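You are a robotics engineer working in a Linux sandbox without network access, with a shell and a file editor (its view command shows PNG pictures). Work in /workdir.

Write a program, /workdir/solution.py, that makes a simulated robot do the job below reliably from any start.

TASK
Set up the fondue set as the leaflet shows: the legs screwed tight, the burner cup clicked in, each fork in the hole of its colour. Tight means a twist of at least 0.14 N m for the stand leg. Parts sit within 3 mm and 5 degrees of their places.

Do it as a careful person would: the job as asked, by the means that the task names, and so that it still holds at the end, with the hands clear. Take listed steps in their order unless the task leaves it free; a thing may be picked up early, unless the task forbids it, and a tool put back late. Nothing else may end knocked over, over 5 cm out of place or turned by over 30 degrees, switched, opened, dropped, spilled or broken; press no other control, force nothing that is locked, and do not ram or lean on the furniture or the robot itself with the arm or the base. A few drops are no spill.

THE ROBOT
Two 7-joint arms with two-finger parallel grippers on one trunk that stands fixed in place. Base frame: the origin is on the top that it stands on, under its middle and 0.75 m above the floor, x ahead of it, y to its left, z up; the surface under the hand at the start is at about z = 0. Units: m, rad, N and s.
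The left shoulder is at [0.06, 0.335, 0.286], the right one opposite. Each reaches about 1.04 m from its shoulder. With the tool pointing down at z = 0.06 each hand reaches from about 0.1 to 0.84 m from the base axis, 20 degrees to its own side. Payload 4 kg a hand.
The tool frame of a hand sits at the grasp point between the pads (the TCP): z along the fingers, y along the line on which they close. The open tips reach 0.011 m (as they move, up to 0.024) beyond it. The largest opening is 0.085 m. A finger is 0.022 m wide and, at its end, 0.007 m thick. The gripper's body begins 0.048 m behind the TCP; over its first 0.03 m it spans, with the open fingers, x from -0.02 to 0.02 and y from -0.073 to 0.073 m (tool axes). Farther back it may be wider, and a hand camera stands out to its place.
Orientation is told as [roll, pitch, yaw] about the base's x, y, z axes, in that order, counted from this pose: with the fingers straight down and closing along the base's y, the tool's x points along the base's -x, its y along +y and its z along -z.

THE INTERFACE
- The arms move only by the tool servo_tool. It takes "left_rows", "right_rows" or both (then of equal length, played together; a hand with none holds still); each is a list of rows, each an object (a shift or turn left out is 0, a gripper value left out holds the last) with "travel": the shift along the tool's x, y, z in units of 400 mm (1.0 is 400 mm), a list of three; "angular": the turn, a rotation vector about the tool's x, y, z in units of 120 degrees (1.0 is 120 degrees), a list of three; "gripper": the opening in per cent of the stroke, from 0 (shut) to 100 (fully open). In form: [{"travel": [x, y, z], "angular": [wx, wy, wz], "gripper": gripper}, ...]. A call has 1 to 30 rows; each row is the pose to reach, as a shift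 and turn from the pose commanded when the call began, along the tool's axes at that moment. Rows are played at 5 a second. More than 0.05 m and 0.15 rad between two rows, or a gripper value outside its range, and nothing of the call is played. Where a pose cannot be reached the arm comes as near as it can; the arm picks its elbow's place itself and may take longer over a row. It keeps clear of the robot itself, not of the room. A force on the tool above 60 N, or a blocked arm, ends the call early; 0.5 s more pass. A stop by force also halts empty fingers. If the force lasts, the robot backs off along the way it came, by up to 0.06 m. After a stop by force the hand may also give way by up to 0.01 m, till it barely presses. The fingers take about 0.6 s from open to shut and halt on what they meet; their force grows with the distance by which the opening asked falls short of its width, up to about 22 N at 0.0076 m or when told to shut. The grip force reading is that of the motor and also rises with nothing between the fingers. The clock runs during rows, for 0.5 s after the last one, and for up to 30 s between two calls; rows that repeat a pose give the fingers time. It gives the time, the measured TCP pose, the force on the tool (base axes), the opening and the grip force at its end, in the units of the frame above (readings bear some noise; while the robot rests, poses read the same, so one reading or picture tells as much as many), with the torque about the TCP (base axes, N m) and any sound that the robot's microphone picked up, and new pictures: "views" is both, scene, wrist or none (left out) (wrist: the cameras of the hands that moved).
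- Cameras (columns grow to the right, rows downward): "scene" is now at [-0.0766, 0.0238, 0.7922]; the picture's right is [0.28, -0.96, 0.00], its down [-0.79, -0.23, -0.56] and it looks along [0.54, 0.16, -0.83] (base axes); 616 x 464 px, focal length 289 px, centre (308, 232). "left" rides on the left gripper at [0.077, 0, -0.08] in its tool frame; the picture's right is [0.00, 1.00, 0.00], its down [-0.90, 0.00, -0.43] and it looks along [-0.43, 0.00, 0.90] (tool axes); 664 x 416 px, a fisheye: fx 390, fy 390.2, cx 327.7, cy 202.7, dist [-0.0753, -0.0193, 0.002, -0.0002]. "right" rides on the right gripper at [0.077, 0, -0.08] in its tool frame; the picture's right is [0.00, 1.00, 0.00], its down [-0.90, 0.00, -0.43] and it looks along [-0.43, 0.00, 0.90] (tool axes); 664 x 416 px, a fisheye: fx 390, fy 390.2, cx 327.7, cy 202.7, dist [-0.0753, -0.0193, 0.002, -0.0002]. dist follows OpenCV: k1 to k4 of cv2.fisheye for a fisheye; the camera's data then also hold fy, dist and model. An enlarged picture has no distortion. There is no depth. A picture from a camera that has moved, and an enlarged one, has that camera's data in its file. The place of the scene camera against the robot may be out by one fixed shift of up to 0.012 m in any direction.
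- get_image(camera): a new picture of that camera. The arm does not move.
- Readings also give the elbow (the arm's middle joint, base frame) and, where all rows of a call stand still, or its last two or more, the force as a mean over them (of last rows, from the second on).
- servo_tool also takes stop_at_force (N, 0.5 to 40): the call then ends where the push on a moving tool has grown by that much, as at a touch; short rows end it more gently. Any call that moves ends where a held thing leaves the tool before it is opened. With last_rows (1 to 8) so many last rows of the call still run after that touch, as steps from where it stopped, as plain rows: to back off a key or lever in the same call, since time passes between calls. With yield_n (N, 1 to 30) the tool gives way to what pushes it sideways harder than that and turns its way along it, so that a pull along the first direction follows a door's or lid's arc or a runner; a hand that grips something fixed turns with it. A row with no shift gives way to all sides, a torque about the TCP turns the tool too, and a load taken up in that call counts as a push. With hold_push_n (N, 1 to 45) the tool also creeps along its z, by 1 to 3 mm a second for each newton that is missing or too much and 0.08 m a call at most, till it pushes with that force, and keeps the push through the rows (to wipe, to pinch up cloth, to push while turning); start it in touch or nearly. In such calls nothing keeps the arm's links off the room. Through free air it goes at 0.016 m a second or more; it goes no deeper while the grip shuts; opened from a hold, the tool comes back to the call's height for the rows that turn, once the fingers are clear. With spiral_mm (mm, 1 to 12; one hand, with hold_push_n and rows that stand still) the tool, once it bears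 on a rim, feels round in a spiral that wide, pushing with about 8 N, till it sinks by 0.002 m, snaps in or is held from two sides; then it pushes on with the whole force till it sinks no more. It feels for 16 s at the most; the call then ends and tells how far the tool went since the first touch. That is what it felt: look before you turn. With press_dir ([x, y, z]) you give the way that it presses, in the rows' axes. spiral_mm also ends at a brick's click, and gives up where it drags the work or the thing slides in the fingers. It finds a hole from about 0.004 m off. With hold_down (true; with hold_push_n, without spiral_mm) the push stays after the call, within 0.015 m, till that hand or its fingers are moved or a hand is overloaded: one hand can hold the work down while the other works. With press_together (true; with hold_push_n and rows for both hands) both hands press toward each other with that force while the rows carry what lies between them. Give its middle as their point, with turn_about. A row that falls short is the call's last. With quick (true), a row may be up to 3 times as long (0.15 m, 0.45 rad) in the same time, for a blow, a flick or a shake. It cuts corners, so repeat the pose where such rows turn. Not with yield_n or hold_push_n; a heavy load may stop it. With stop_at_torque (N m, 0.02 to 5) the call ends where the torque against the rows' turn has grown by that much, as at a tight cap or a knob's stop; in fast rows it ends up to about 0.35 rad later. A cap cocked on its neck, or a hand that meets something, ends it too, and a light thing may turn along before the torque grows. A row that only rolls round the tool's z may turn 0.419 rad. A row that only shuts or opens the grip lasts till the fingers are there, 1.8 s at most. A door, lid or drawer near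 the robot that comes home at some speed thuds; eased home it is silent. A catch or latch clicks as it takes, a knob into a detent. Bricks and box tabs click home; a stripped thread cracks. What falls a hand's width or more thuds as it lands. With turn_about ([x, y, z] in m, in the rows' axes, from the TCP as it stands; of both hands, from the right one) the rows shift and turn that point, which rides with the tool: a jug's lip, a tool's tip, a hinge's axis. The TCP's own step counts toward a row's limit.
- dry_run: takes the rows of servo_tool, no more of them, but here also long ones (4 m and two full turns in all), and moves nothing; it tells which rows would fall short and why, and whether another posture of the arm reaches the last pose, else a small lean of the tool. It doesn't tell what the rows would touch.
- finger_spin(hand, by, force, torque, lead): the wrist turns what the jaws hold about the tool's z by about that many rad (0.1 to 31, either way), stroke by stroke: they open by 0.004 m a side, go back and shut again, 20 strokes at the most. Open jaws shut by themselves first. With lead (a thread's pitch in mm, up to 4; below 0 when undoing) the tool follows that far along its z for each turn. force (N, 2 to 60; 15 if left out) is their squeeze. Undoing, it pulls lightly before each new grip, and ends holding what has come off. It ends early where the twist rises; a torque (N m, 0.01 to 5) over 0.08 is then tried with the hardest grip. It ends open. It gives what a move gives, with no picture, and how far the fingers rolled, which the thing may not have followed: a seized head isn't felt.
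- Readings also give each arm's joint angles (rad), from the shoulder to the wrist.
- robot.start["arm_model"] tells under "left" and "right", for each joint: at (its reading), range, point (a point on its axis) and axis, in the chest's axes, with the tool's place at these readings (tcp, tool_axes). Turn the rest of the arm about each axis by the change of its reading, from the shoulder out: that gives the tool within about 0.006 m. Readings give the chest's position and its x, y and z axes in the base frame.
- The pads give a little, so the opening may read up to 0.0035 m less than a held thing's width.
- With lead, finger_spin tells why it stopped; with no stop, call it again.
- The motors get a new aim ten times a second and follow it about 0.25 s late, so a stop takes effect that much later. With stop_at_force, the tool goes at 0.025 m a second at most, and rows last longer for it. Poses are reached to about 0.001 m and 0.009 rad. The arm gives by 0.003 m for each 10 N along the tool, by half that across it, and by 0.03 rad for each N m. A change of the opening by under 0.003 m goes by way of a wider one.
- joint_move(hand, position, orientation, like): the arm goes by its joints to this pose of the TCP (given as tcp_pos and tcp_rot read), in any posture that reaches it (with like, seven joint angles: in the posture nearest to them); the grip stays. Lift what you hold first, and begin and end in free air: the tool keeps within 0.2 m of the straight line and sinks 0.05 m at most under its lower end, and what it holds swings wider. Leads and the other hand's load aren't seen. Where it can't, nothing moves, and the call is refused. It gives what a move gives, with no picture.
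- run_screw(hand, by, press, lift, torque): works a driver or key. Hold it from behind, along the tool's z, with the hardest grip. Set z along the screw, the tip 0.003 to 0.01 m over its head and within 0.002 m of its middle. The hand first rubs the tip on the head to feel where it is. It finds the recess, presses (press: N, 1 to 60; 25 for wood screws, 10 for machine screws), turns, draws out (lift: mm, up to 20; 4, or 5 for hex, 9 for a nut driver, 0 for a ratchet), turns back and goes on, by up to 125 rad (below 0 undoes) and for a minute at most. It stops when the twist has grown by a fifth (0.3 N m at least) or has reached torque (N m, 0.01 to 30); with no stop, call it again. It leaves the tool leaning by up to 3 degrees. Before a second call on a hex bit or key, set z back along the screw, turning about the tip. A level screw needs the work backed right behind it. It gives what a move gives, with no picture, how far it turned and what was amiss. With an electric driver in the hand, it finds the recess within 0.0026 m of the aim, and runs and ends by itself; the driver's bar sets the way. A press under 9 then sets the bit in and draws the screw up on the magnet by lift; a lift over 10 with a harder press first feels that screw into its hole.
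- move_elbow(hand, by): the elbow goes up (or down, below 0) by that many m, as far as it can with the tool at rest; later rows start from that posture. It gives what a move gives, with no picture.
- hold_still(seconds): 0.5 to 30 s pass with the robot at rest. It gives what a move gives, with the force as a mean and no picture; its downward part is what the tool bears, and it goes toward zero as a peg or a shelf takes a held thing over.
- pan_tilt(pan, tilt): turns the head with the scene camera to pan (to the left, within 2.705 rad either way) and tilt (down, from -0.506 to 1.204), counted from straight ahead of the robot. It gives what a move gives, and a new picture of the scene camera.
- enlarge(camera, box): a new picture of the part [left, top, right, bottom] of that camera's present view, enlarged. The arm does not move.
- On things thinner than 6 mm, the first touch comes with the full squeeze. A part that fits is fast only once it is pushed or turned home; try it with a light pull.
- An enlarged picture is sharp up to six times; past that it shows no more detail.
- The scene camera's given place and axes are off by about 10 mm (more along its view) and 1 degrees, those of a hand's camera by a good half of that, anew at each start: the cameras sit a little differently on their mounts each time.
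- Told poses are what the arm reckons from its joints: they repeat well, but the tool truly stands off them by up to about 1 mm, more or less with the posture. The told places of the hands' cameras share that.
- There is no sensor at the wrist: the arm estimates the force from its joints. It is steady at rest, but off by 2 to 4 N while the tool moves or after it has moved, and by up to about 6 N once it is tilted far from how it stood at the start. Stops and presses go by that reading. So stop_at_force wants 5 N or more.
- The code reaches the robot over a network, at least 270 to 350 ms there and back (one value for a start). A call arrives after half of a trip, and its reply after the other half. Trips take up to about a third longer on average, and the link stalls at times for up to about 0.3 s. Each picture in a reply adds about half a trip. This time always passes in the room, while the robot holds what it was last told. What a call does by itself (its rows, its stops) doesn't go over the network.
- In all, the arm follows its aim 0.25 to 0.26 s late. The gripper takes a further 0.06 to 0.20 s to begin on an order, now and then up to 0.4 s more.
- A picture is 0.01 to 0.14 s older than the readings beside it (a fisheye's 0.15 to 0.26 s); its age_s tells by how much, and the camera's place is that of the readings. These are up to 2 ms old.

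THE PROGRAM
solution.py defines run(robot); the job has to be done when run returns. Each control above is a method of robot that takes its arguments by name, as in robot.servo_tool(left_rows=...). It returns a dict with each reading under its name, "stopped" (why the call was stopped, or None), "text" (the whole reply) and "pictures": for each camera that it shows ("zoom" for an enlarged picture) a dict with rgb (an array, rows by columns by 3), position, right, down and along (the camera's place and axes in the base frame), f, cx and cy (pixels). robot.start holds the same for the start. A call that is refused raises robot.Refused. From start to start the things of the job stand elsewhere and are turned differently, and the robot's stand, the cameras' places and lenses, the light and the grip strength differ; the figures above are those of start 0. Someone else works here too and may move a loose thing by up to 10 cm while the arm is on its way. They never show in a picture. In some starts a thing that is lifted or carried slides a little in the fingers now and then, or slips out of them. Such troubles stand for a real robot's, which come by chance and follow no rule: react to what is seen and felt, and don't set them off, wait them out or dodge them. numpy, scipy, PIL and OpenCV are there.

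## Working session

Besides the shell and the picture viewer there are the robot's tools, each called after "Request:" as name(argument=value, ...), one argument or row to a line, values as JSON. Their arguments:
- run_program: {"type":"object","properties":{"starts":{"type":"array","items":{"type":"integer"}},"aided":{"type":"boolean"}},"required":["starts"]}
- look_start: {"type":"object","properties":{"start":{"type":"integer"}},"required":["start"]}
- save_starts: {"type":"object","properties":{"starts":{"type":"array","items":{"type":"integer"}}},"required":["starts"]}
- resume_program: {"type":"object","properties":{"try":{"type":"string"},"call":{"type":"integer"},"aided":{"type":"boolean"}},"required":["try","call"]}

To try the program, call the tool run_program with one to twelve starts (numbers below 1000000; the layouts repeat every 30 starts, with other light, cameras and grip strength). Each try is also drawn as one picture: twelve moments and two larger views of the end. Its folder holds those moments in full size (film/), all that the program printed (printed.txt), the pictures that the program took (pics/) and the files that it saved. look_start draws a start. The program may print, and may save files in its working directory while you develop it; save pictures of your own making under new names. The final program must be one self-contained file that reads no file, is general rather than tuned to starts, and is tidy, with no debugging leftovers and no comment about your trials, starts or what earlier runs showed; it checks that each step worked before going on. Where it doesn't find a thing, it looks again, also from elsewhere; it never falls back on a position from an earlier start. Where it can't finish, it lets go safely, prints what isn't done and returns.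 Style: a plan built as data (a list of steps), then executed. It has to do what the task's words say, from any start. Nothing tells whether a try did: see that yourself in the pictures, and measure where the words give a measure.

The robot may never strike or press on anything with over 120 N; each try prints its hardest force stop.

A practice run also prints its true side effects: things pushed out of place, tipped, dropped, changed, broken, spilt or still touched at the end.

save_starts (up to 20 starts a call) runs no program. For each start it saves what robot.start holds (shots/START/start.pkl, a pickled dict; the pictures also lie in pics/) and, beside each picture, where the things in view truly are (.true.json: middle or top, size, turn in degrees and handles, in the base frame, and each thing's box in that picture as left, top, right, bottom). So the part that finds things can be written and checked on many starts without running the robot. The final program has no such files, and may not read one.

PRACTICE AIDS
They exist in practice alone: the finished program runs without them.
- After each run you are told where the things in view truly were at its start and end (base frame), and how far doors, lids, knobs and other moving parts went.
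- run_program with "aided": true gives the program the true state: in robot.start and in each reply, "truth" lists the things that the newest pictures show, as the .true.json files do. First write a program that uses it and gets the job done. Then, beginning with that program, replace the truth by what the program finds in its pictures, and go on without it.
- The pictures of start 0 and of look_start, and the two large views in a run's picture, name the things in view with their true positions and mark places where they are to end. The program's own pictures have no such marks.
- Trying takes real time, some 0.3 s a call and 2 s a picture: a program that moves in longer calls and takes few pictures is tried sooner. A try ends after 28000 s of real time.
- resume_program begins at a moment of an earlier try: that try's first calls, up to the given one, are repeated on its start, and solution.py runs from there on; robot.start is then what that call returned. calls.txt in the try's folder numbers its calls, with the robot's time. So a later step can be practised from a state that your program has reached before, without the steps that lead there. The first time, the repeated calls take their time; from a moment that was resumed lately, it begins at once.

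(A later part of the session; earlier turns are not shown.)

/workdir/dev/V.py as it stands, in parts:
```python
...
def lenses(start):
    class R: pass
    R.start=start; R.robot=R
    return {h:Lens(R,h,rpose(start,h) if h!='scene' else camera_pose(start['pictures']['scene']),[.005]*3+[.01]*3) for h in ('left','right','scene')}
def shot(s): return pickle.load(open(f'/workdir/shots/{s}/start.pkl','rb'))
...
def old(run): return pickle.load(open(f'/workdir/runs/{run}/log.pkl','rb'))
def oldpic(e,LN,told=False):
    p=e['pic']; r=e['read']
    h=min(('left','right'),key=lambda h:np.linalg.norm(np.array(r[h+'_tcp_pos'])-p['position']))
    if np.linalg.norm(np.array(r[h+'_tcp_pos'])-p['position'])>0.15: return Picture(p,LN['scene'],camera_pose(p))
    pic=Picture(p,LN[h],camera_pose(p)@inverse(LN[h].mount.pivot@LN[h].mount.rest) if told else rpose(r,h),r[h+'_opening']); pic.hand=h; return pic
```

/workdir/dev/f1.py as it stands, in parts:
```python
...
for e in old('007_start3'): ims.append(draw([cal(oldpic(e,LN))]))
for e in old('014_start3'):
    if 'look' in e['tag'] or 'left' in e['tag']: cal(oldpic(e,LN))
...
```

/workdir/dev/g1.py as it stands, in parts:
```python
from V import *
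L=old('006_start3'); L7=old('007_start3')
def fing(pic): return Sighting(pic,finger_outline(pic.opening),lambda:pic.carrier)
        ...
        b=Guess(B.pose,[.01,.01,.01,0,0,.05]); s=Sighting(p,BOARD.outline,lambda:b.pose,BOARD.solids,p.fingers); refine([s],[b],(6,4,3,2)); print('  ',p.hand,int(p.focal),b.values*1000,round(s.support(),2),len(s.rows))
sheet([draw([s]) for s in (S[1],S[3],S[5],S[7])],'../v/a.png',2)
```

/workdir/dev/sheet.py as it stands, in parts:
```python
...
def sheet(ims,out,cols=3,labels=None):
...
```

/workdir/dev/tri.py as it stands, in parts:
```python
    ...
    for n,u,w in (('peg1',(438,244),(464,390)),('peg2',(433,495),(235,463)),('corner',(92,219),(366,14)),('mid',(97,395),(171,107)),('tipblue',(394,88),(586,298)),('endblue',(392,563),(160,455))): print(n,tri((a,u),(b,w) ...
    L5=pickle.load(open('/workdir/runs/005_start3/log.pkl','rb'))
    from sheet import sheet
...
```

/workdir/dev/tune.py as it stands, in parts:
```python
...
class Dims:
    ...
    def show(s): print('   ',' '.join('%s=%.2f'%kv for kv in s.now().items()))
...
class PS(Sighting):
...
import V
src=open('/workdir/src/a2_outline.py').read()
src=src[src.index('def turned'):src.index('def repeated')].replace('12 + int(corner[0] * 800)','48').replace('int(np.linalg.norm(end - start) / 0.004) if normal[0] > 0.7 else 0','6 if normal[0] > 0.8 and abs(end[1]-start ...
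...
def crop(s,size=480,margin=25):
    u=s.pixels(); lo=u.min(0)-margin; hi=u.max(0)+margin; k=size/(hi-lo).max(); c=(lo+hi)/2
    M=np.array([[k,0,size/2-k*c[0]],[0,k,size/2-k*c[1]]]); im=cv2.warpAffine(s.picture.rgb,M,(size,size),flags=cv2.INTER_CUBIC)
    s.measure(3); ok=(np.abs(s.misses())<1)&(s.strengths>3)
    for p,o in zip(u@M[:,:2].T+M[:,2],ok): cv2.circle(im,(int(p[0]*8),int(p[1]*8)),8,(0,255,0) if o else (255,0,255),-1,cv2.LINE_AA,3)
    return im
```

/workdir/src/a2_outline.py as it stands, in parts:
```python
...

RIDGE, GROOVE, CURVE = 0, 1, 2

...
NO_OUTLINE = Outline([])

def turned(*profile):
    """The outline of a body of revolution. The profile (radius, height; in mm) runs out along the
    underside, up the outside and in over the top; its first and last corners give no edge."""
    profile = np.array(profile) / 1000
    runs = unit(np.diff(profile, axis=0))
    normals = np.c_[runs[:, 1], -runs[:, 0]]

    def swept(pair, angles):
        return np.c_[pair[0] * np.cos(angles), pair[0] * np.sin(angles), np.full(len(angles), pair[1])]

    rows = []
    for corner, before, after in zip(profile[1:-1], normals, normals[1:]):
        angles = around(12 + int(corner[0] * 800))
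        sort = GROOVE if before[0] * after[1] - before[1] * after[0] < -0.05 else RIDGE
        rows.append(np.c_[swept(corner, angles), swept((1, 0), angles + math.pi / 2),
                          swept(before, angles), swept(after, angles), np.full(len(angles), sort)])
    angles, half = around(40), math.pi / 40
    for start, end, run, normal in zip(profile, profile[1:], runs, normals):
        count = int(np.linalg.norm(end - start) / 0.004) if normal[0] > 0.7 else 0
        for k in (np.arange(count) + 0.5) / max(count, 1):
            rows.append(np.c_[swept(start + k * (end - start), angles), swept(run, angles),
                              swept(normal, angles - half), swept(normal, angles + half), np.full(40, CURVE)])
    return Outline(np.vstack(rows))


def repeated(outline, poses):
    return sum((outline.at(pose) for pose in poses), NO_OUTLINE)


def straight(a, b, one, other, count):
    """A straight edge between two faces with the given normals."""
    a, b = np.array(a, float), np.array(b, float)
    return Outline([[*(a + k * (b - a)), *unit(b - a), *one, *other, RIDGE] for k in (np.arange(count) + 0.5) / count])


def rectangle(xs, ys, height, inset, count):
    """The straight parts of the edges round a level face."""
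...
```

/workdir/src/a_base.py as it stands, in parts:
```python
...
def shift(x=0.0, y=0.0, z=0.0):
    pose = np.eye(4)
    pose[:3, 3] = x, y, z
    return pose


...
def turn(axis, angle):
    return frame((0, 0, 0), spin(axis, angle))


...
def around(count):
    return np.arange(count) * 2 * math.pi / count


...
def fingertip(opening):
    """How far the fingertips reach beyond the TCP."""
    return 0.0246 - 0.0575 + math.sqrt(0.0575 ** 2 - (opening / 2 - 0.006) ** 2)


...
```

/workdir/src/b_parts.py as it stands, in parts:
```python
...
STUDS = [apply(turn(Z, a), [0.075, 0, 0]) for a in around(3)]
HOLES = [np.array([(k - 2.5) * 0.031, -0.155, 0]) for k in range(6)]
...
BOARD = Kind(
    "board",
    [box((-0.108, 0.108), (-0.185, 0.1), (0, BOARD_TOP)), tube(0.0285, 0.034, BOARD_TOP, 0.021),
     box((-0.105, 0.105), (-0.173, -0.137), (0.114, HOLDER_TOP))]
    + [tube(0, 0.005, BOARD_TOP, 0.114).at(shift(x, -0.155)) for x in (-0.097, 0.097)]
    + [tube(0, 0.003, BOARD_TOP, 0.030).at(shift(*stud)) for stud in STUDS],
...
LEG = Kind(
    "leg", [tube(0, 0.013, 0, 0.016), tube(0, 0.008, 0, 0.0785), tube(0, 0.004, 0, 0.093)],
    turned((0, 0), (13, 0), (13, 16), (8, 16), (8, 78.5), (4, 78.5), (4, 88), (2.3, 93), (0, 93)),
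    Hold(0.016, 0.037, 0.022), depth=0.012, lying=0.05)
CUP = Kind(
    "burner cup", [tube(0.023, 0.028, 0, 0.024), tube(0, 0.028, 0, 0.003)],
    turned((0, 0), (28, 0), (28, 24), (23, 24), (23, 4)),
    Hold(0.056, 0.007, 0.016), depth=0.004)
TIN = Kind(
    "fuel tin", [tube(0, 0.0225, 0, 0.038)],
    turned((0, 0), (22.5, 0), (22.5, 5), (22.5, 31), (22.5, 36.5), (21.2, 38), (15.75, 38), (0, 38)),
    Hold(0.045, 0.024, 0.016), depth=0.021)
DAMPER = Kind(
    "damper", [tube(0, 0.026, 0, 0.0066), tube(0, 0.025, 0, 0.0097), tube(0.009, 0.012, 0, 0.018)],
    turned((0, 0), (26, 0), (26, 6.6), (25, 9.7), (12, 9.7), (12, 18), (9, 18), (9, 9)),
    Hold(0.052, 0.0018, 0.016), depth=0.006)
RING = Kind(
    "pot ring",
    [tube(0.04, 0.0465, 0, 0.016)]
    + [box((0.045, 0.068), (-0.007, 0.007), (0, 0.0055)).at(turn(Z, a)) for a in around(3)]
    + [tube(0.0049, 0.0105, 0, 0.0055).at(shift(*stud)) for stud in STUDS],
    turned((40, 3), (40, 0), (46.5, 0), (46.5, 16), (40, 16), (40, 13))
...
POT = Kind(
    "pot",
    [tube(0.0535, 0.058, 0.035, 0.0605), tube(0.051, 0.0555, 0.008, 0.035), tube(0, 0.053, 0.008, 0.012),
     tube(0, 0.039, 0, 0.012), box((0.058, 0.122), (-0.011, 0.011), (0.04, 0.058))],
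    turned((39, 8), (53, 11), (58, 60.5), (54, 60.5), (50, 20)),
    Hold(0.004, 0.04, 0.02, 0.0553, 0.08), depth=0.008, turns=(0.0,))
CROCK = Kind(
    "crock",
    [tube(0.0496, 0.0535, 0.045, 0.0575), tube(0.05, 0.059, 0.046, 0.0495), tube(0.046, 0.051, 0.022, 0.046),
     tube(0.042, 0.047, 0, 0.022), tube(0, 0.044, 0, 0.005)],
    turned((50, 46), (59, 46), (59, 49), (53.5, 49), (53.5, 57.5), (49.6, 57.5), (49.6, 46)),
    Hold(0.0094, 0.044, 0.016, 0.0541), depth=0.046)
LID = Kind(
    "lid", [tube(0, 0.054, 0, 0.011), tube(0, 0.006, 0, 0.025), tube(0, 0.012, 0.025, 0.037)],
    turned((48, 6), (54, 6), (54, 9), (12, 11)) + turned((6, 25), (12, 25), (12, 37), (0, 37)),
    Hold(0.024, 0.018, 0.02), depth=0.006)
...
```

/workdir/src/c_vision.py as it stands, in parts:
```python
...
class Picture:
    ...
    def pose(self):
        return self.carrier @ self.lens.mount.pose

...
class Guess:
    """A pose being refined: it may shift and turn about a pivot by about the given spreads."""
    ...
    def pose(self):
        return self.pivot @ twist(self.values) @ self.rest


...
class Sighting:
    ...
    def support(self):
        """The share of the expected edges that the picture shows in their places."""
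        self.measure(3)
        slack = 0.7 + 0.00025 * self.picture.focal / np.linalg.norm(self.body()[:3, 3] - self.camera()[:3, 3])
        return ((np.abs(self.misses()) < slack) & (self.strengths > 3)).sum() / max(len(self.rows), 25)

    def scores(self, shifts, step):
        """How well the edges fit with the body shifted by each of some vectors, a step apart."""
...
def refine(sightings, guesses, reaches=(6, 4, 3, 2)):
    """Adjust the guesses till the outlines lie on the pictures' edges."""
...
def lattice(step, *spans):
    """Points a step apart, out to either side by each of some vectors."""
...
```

View /workdir/v/a.png

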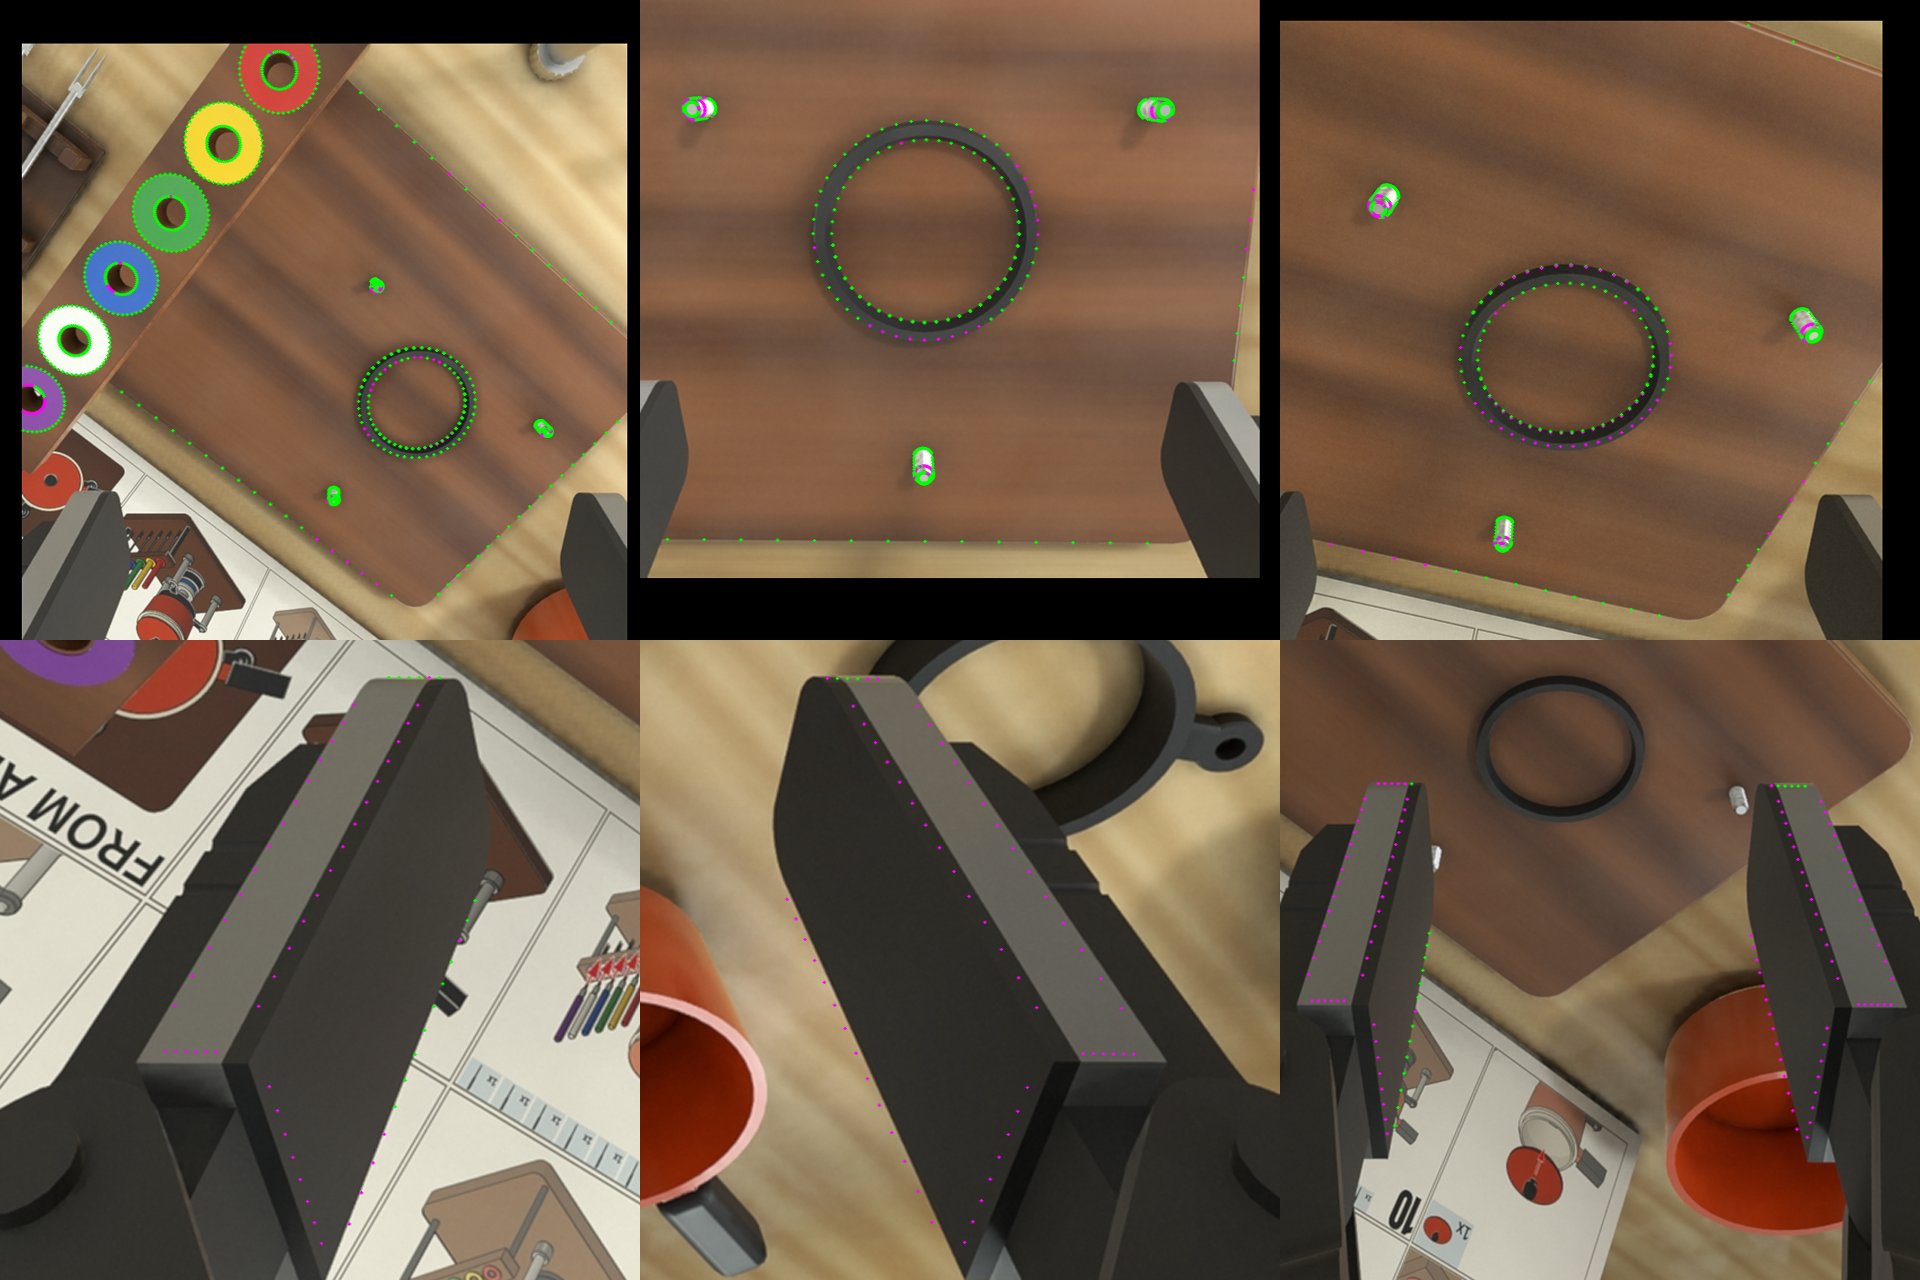

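```bash
cd /workdir && python3 - <<'E'
s=open('/workdir/src/a2_outline.py').read()
s=s.replace('''def turned(*profile):
    """The outline of a body of revolution. The profile (radius, height; in mm) runs out along the
    underside, up the outside and in over the top; its first and last corners give no edge."""''','''def turned(*profile, ridges=RIDGE):
    """The outline of a body of revolution. The profile (radius, height; in mm) runs out along the
    underside, up the outside and in over the top; its first and last corners give no edge."""''')
s=s.replace("< -0.05 else RIDGE","< -0.05 else ridges")
s=s.replace("RIDGE, GROOVE, CURVE = 0, 1, 2","RIDGE, GROOVE, CONTOUR = 0, 1, 2    # an edge shows where either, both or just one of its faces does")
s=s.replace("np.full(40, CURVE)","np.full(40, CONTOUR)")
open('/workdir/src/a2_outline.py','w').write(s)
E
cd dev && cat > g2.py <<'E'
from tune import *
L=old('006_start3'); L7=old('007_start3'); L5=old('005_start3')
LN=lenses(shot(3)); M=[LN['left'].mount,LN['right'].mount]
M[0].values[:]=np.array([0.66,-1.92,0.87,1.33,-2.32,-3.])/1000; M[1].values[:]=np.array([3.3,-3.69,4.6,6.58,-5.96,3.49])/1000
B=Guess(shift(.3943,-.1604),[.01,.01,0,0,0,.05])
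def board(xe,y0,y1,ze,ro,ri,zr,sr,sz,st,sz2,dr,hr,hz):
    return (rectangle((-xe/1e3,xe/1e3),(y0/1e3,y1/1e3),ze/1e3,0.016,20)+turned((40,18),(ro,18),(ro,zr),(ri,zr),(ri,18),(20,18),ridges=CONTOUR)
     +repeated(turned((9,18),(sr,18),(sr,sz),(st,sz2),(0,sz2),ridges=CONTOUR),[shift(*s) for s in STUDS])
     +repeated(turned((20,hz),(dr,hz),(hr,hz),(hr,125)),[shift(*h) for h in HOLES]))
D=Dims(board,xe=107,y0=-184,y1=99,ze=17,ro=34,ri=28.5,zr=23,sr=3,sz=29,st=2,sz2=30,dr=13.6,hr=5.8,hz=128)
pics=[oldpic(L[i],LN) for i in (1,3,5,7,9,11,23,25,27,29)]
S=[PS(p,D,lambda:B.pose,BOARD.solids,p.fingers) for p in pics]
def fo(op):
    def f(seam,thick,nx,nz,tip,length,w,w2):
        t=fingertip(op)+tip/1e3; root=t-length/1e3; edges=[]; w/=1e3; w2/=1e3
        for side in (-1,1):
            face,sm,back=(side*(op/2+d) for d in (0,seam/1e3,thick/1e3))
            edges+=[straight((w,y,root+0.002),(w,y,t-0.006),X,X,14) for y in (sm,back)]
            edges+=[straight((-w2,face,root+0.002),(-w2,face,t-0.006),-side*Y,-X,14),straight((w,sm+side*.0008,root),(w,back-side*.0008,root),X,X,6),straight((.009,face,root),(-.009,face,root),-side*Y,-side*Y,8),straight((nx/1e3,sm,t-nz/1e3),(nx/1e3,back,t-nz/1e3),X,X,6)]
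        return sum(edges,NO_OUTLINE)
    return f
F=[oldpic(e,LN) for e in L7[:8]]+[oldpic(e,LN) for e in old('014_start3') if 'look' in e['tag']]
FD=[Dims(fo(p.opening),seam=1.4,thick=6.6,nx=9.2,nz=1.5,tip=0,length=37.5,w=11,w2=11) for p in F]
for d in FD: d.values=FD[0].values
FD[0].spreads[[2,6,7]]=0
FS=[PS(p,d,lambda p=p:p.carrier) for p,d in zip(F,FD)]
for _ in range(2): refine(S+FS,[B,*M,D,FD[0]],(5,4,3,2,2)); D.show(); FD[0].show(); print(B.values*1000,M[0].values*1000,M[1].values*1000,[round(float(s.support()),2) for s in S+FS])
pickle.dump([m.values for m in M],open('m3.pkl','wb'))
ims=[crop(S[1],640),crop(S[4],640),crop(S[9],640)]+[crop(s,640) for s in FS[4:7]]
for p in pics:
    b=Guess(B.pose,[.01,.01,0,0,0,.05]); s=PS(p,D,lambda:b.pose,BOARD.solids,p.fingers); refine([s],[b],(6,4,3,2)); print('  ',p.hand,int(p.focal),b.values*1000,round(s.support(),2),len(s.rows))
for p,d in zip(F,FD):
    g=Guess(np.eye(4),[.005]*3+[.01]*3); 
    s=PS(p,d,lambda:p.carrier@g.pose); refine([s],[g],(6,4,3,2)); print(p.hand,p.opening,int(p.focal),g.values*1000,round(s.support(),2))
sheet(ims,'../v/a.png',3)
E
python3 g2.py
```

```text
    xe=107.68 y0=-184.61 y1=98.82 ze=16.51 ro=33.89 ri=28.53 zr=20.19 sr=3.01 sz=27.24 st=1.72 sz2=30.30 dr=13.60 hr=5.91 hz=128.45
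    seam=1.53 thick=6.59 nx=9.20 nz=1.37 tip=-0.13 length=37.76 w=11.00 w2=11.00
[0.42 0.04 0.   0.   0.   0.05] [-0.02 -1.54 -0.29  4.98  8.46 -1.53] [ 3.15 -3.93  3.99  4.95 -2.81  2.16] [0.89, 0.93, 0.82, 0.94, 0.93, 0.76, 0.93, 0.9, 0.94, 0.86, 0.89, 1.0, 0.99, 1.0, 1.0, 1.0, 1.0, 1.0, 1.0, 1.0, 0.98, 1.0, 1.0]
    xe=107.71 y0=-184.64 y1=98.85 ze=16.47 ro=33.92 ri=28.54 zr=20.00 sr=3.01 sz=27.01 st=1.87 sz2=30.09 dr=13.61 hr=5.91 hz=128.47
    seam=1.53 thick=6.59 nx=9.20 nz=1.37 tip=-0.14 length=37.77 w=11.00 w2=11.00
[ 0.43  0.04  0.    0.    0.   -0.03] [-0.01 -1.53 -0.3   4.99  8.4  -1.47] [ 3.15 -3.93  3.97  4.94 -2.78  2.17] [0.89, 0.93, 0.82, 0.95, 0.92, 0.76, 0.93, 0.91, 0.94, 0.88, 0.9, 1.0, 0.99, 1.0, 1.0, 1.0, 1.0, 1.0, 1.0, 1.0, 0.98, 1.0, 1.0]
   right 642 [-0.06  0.05  0.    0.    0.   -0.29] 0.88 711
   right 640 [-0.14 -0.07  0.    0.    0.    1.12] 0.94 815
   right 642 [ 0.13 -0.19  0.    0.    0.   -0.5 ] 0.84 715
   right 642 [ 0.21  0.23  0.    0.    0.   -0.34] 0.96 322
   right 595 [ 0.    0.01  0.    0.    0.   -1.05] 0.93 259
   right 674 [ 0.13  0.4   0.    0.    0.   -0.24] 0.88 282
   left 640 [ 0.18  0.03  0.    0.    0.   -0.81] 0.92 793
   left 640 [-0.21 -0.04  0.    0.    0.   -1.16] 0.95 321
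   left 592 [ 0.01  0.02  0.    0.    0.   -0.3 ] 0.94 265
   left 669 [-0.18  0.06  0.    0.    0.   -1.2 ] 0.89 285
left 0.0853 864 [ 0.16  0.08 -0.39 -1.27  2.2  -0.17] 0.98
left 0.0853 826 [ 0.22 -0.16 -0.46  2.    3.73 -1.52] 1.0
left 0.0428 813 [-0.06 -0.    0.06 -0.    2.31 -1.21] 0.99
left 0.0108 813 [-0.09 -0.    0.22  0.08  5.1  -0.71] 1.0
right 0.0853 864 [-0.03 -0.   -0.01 -2.09  0.7  -1.35] 1.0
right 0.0853 826 [ 0.06 -0.1  -0.14  0.87  2.8  -3.02] 1.0
right 0.0428 813 [ 0.11 -0.01  0.06 -1.46  2.82 -1.64] 1.0
right 0.0097 813 [ 0.12 -0.02  0.19 -1.19  5.28 -1.22] 1.0
right 0.072 443 [-0.1   0.    0.05 -1.1  -1.26 -1.31] 1.0
left 0.0608 443 [ 0.16  0.03 -0.33  0.5   1.13 -0.47] 1.0
right 0.0612 443 [ 0.02  0.   -0.1   0.1  -2.49  0.44] 0.98
right 0.0685 443 [-0.12 -0.01  0.11 -1.76  0.06 -2.29] 1.0
right 0.0239 443 [ 0.64 -0.   -0.61 -1.98 -5.43 -2.25] 0.99
```

View /workdir/v/a.png

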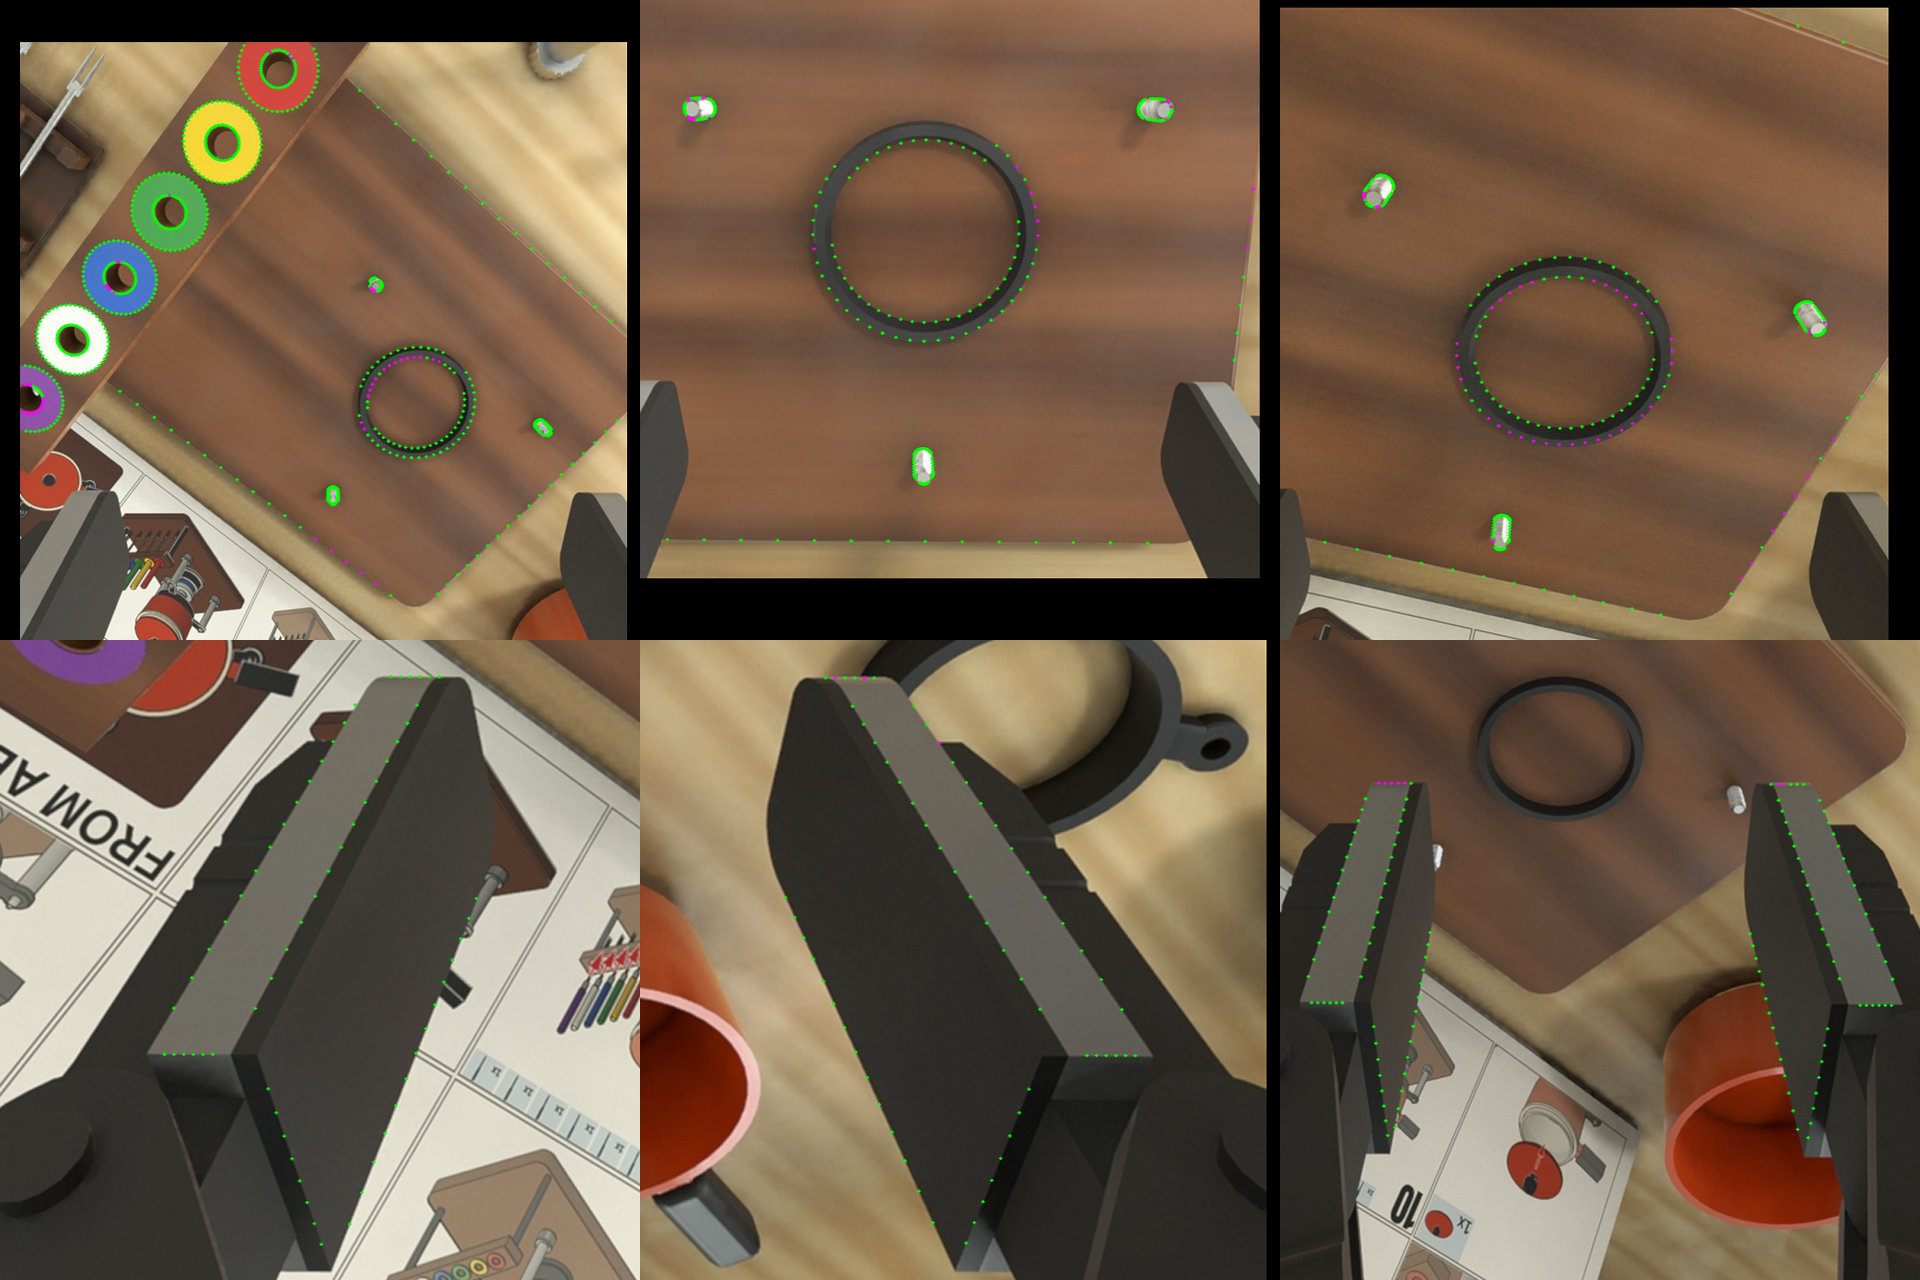

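```bash
cd /workdir/dev && cat > g3.py <<'E'
from tune import *
L=old('006_start3'); L5=old('005_start3'); L14=old('014_start3'); L15=old('015_start3')
LN=lenses(shot(3)); M=[LN['left'].mount,LN['right'].mount]
for m,v in zip(M,pickle.load(open('m3.pkl','rb'))): m.values[:]=v
ims=[]
def go(name,D,kind,pose,entries,yaw=0,fixed=(),show=(0,1)):
    pics=[oldpic(e,LN) for e in entries]; G=[Guess(pose,[.01,.01,0,0,0,yaw]) for p in pics]
    for k in fixed: D.spreads[D.names.index(k)]=0
    S=[PS(p,D,lambda g=g:g.pose,kind.solids,p.fingers) for p,g in zip(pics,G)]
    for s,g in zip(S,G):
        sh=lattice(.001,.008*X,.008*Y); g.values[:3]=sh[s.scores(sh,.001).argmax()]
    refine(S,G,(8,6,4,3))
    g=Guess(pose@shift(),[.01,.01,0,0,0,yaw]); g.values[:]=np.median([x.values for x in G],0)
    for x in G: x.pivot=shift(*g.pose[:3,3]); x.values[:3]-=g.values[:3]; x.spreads[:2]=0.0002
    for _ in range(3): refine(S,G+[D],(6,4,3,2))
    print(name,g.pose[:3,3]*1000,[(round(float(s.support()),2),np.round(x.values[:2]*1000,1).tolist()) for s,x in zip(S,G)]); D.show()
    ims.extend(crop(S[i]) for i in show)
T=lambda tag,LL:[e for e in LL if e['tag']==tag]
go('seat',Dims(lambda ro,ro2,ri,ri2,z,z2:turned((40,18),(ro,18),(ro2,z),(ri2,z),(ri,z2),(ri,18),(20,18),ridges=CONTOUR),ro=34,ro2=33.5,ri=28.5,ri2=30,z=22,z2=19.5),BOARD,shift(.3947,-.1604),[L[i] for i in (1,3,7,9,11,25,27,29)],show=(3,7))
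go('leg',Dims(lambda rf,rf2,zf,rs,zs,rp,zp,rt,zt:turned((0,0),(rf,0),(rf2,zf),(rs,zf),(rs,zs),(rp,zs),(rp,zp),(rt,zt),(0,zt)),rf=13,rf2=12.7,zf=16,rs=8,zs=78.5,rp=4,zp=88,rt=2.3,zt=93),LEG,shift(.204,-.231),[L[i] for i in (31,33,35)])
go('cup',Dims(lambda ro,ro2,ri,z,ri2,z2:turned((0,0),(ro,0),(ro2,z),(ri,z),(ri2,z2),(23,4)),ro=28,ro2=28,ri=23.5,z=24,ri2=23,z2=22),CUP,shift(.283,-.427),[L5[13],L5[15]]+T('burner cup look',L14))
go('tin',Dims(lambda r,l0,l1,z,rt,rg:turned((0,0),(r,0),(r,l0),(r,l1),(r,z),(rt,38),(rg,38),(0,38)),r=22.5,l0=5,l1=31,z=36.5,rt=21.2,rg=15.75),TIN,shift(.19,-.364),[L[37]]+T('fuel tin look',L14)[:1])
go('damper',Dims(lambda r,z1,rd,zd,rc,z,ri:turned((0,0),(r,0),(r,z1),(rd,zd),(rc,zd),(rc,z),(ri,z),(ri,9)),r=26,z1=6.6,rd=25,zd=9.7,rc=12,z=18,ri=9),DAMPER,shift(.43,-.709),[L5[17],L5[19]]+T('burner damper look',L14))
go('ring',Dims(lambda ri,ro,ri2,ro2,z,rh,re,ze,R:turned((ri,3),(ri,0),(ro,0),(ro2,z),(ri2,z),(ri2,z-3))+repeated(turned((rh,3),(rh,0),(re,0),(re,ze),(rh,ze),(rh,3)),[turn(Z,a)@shift(R/1e3) for a in around(3)]),ri=40,ro=46.5,ri2=40,ro2=46.5,z=16,rh=4.9,re=10.5,ze=5.5,R=75),RING,shift(.2855,.0455)@turn(Z,.087)@shift(0,0) if 0 else shift(.283,.053)@turn(Z,.07),[L5[5],L5[7]],yaw=.1)
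go('pot',Dims(lambda rb,zb,ro,z,ri:turned((39,8),(rb,zb),(ro,z),(ri,z),(50,20)),rb=53,zb=11,ro=58,z=60.5,ri=54),POT,shift(.4515,.049)@turn(Z,1.43),[L5[1],L5[3]]+T('fondue pot look',L15))
go('crock',Dims(lambda rf,z0,zf,ro,z,ri:turned((50,z0),(rf,z0),(rf,zf),(ro,zf),(ro,z),(ri,z),(ri,46)),rf=59,z0=46,zf=49,ro=53.5,z=57.5,ri=49.6),CROCK,shift(.208,.238),[L5[9],L5[11]]+T('dip crock look',L15))
go('lid',Dims(lambda r,z0,z,rk,k0,k1,rk2:turned((48,z0),(r,z0),(r,z),(12,11))+turned((6,k0),(rk,k0),(rk,k1),(rk2,37),(0,37),ridges=CONTOUR),r=54,z0=6,z=9,rk=12,k0=25,k1=35,rk2=10),LID,shift(.12,-.528),[L[17],L[19],L[21]]+T('fondue lid look',L15),show=(1,3))
sheet(ims,'../v/a.png',4)
E
python3 g3.py
```

```text
seat [ 394.67 -160.36    0.  ] [(1.0, [0.0, -0.1]), (0.99, [-0.0, -0.1]), (0.98, [0.1, 0.1]), (0.99, [0.0, -0.0]), (0.98, [0.2, 0.2]), (0.95, [-0.1, -0.0]), (0.99, [0.0, 0.0]), (0.96, [-0.1, 0.0])]
    ro=34.00 ro2=33.50 ri=28.50 ri2=30.00 z=22.00 z2=19.50
leg [ 203.98 -231.2     0.  ] [(0.88, [0.1, -0.4]), (0.83, [0.0, -0.1]), (0.87, [-0.2, 0.1])]
    rf=13.14 rf2=12.20 zf=13.95 rs=8.00 zs=79.94 rp=4.03 zp=87.75 rt=2.41 zt=92.98
cup [ 281.35 -426.21    0.  ] [(0.94, [0.0, -0.2]), (0.54, [0.2, 0.2]), (0.88, [0.0, -0.3])]
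    ro=27.23 ro2=27.82 ri=23.08 z=23.88 ri2=23.36 z2=23.29
tin [ 189.1  -363.61    0.  ] [(0.91, [-0.1, 0.3]), (0.77, [-0.0, -0.4])]
    r=22.45 l0=4.50 l1=30.51 z=36.53 rt=21.59 rg=15.91
damper [ 429.71 -708.18    0.  ] [(0.77, [-0.0, -0.0]), (0.81, [-0.1, 0.2]), (0.89, [-0.4, -0.5])]
    r=26.18 z1=6.99 rd=24.98 zd=9.95 rc=12.00 z=17.92 ri=8.89
ring [274.82  58.43   0.  ] [(0.3, [0.0, -0.0]), (0.25, [-0.0, -0.0])]
    ri=39.61 ro=47.61 ri2=39.76 ro2=46.27 z=15.93 rh=4.89 re=9.09 ze=4.98 R=75.40
pot [451.01  49.15   0.  ] [(1.0, [-0.2, 0.0]), (0.94, [0.0, 0.0]), (0.71, [-0.2, -0.1])]
    rb=52.99 zb=11.00 ro=57.95 z=61.04 ri=53.84
crock [208.69 237.53   0.  ] [(0.96, [-0.1, 0.2]), (0.85, [0.0, 0.0]), (0.9, [-0.1, -0.4])]
    rf=59.07 z0=46.36 zf=49.75 ro=53.16 z=57.92 ri=49.37
lid [ 120.1  -527.35    0.  ] [(0.96, [0.0, -0.0]), (0.99, [-0.1, -0.1]), (0.99, [-0.0, 0.2]), (0.47, [-0.1, 0.0])]
    r=53.91 z0=5.90 z=8.95 rk=11.82 k0=25.30 k1=34.60 rk2=9.90
```

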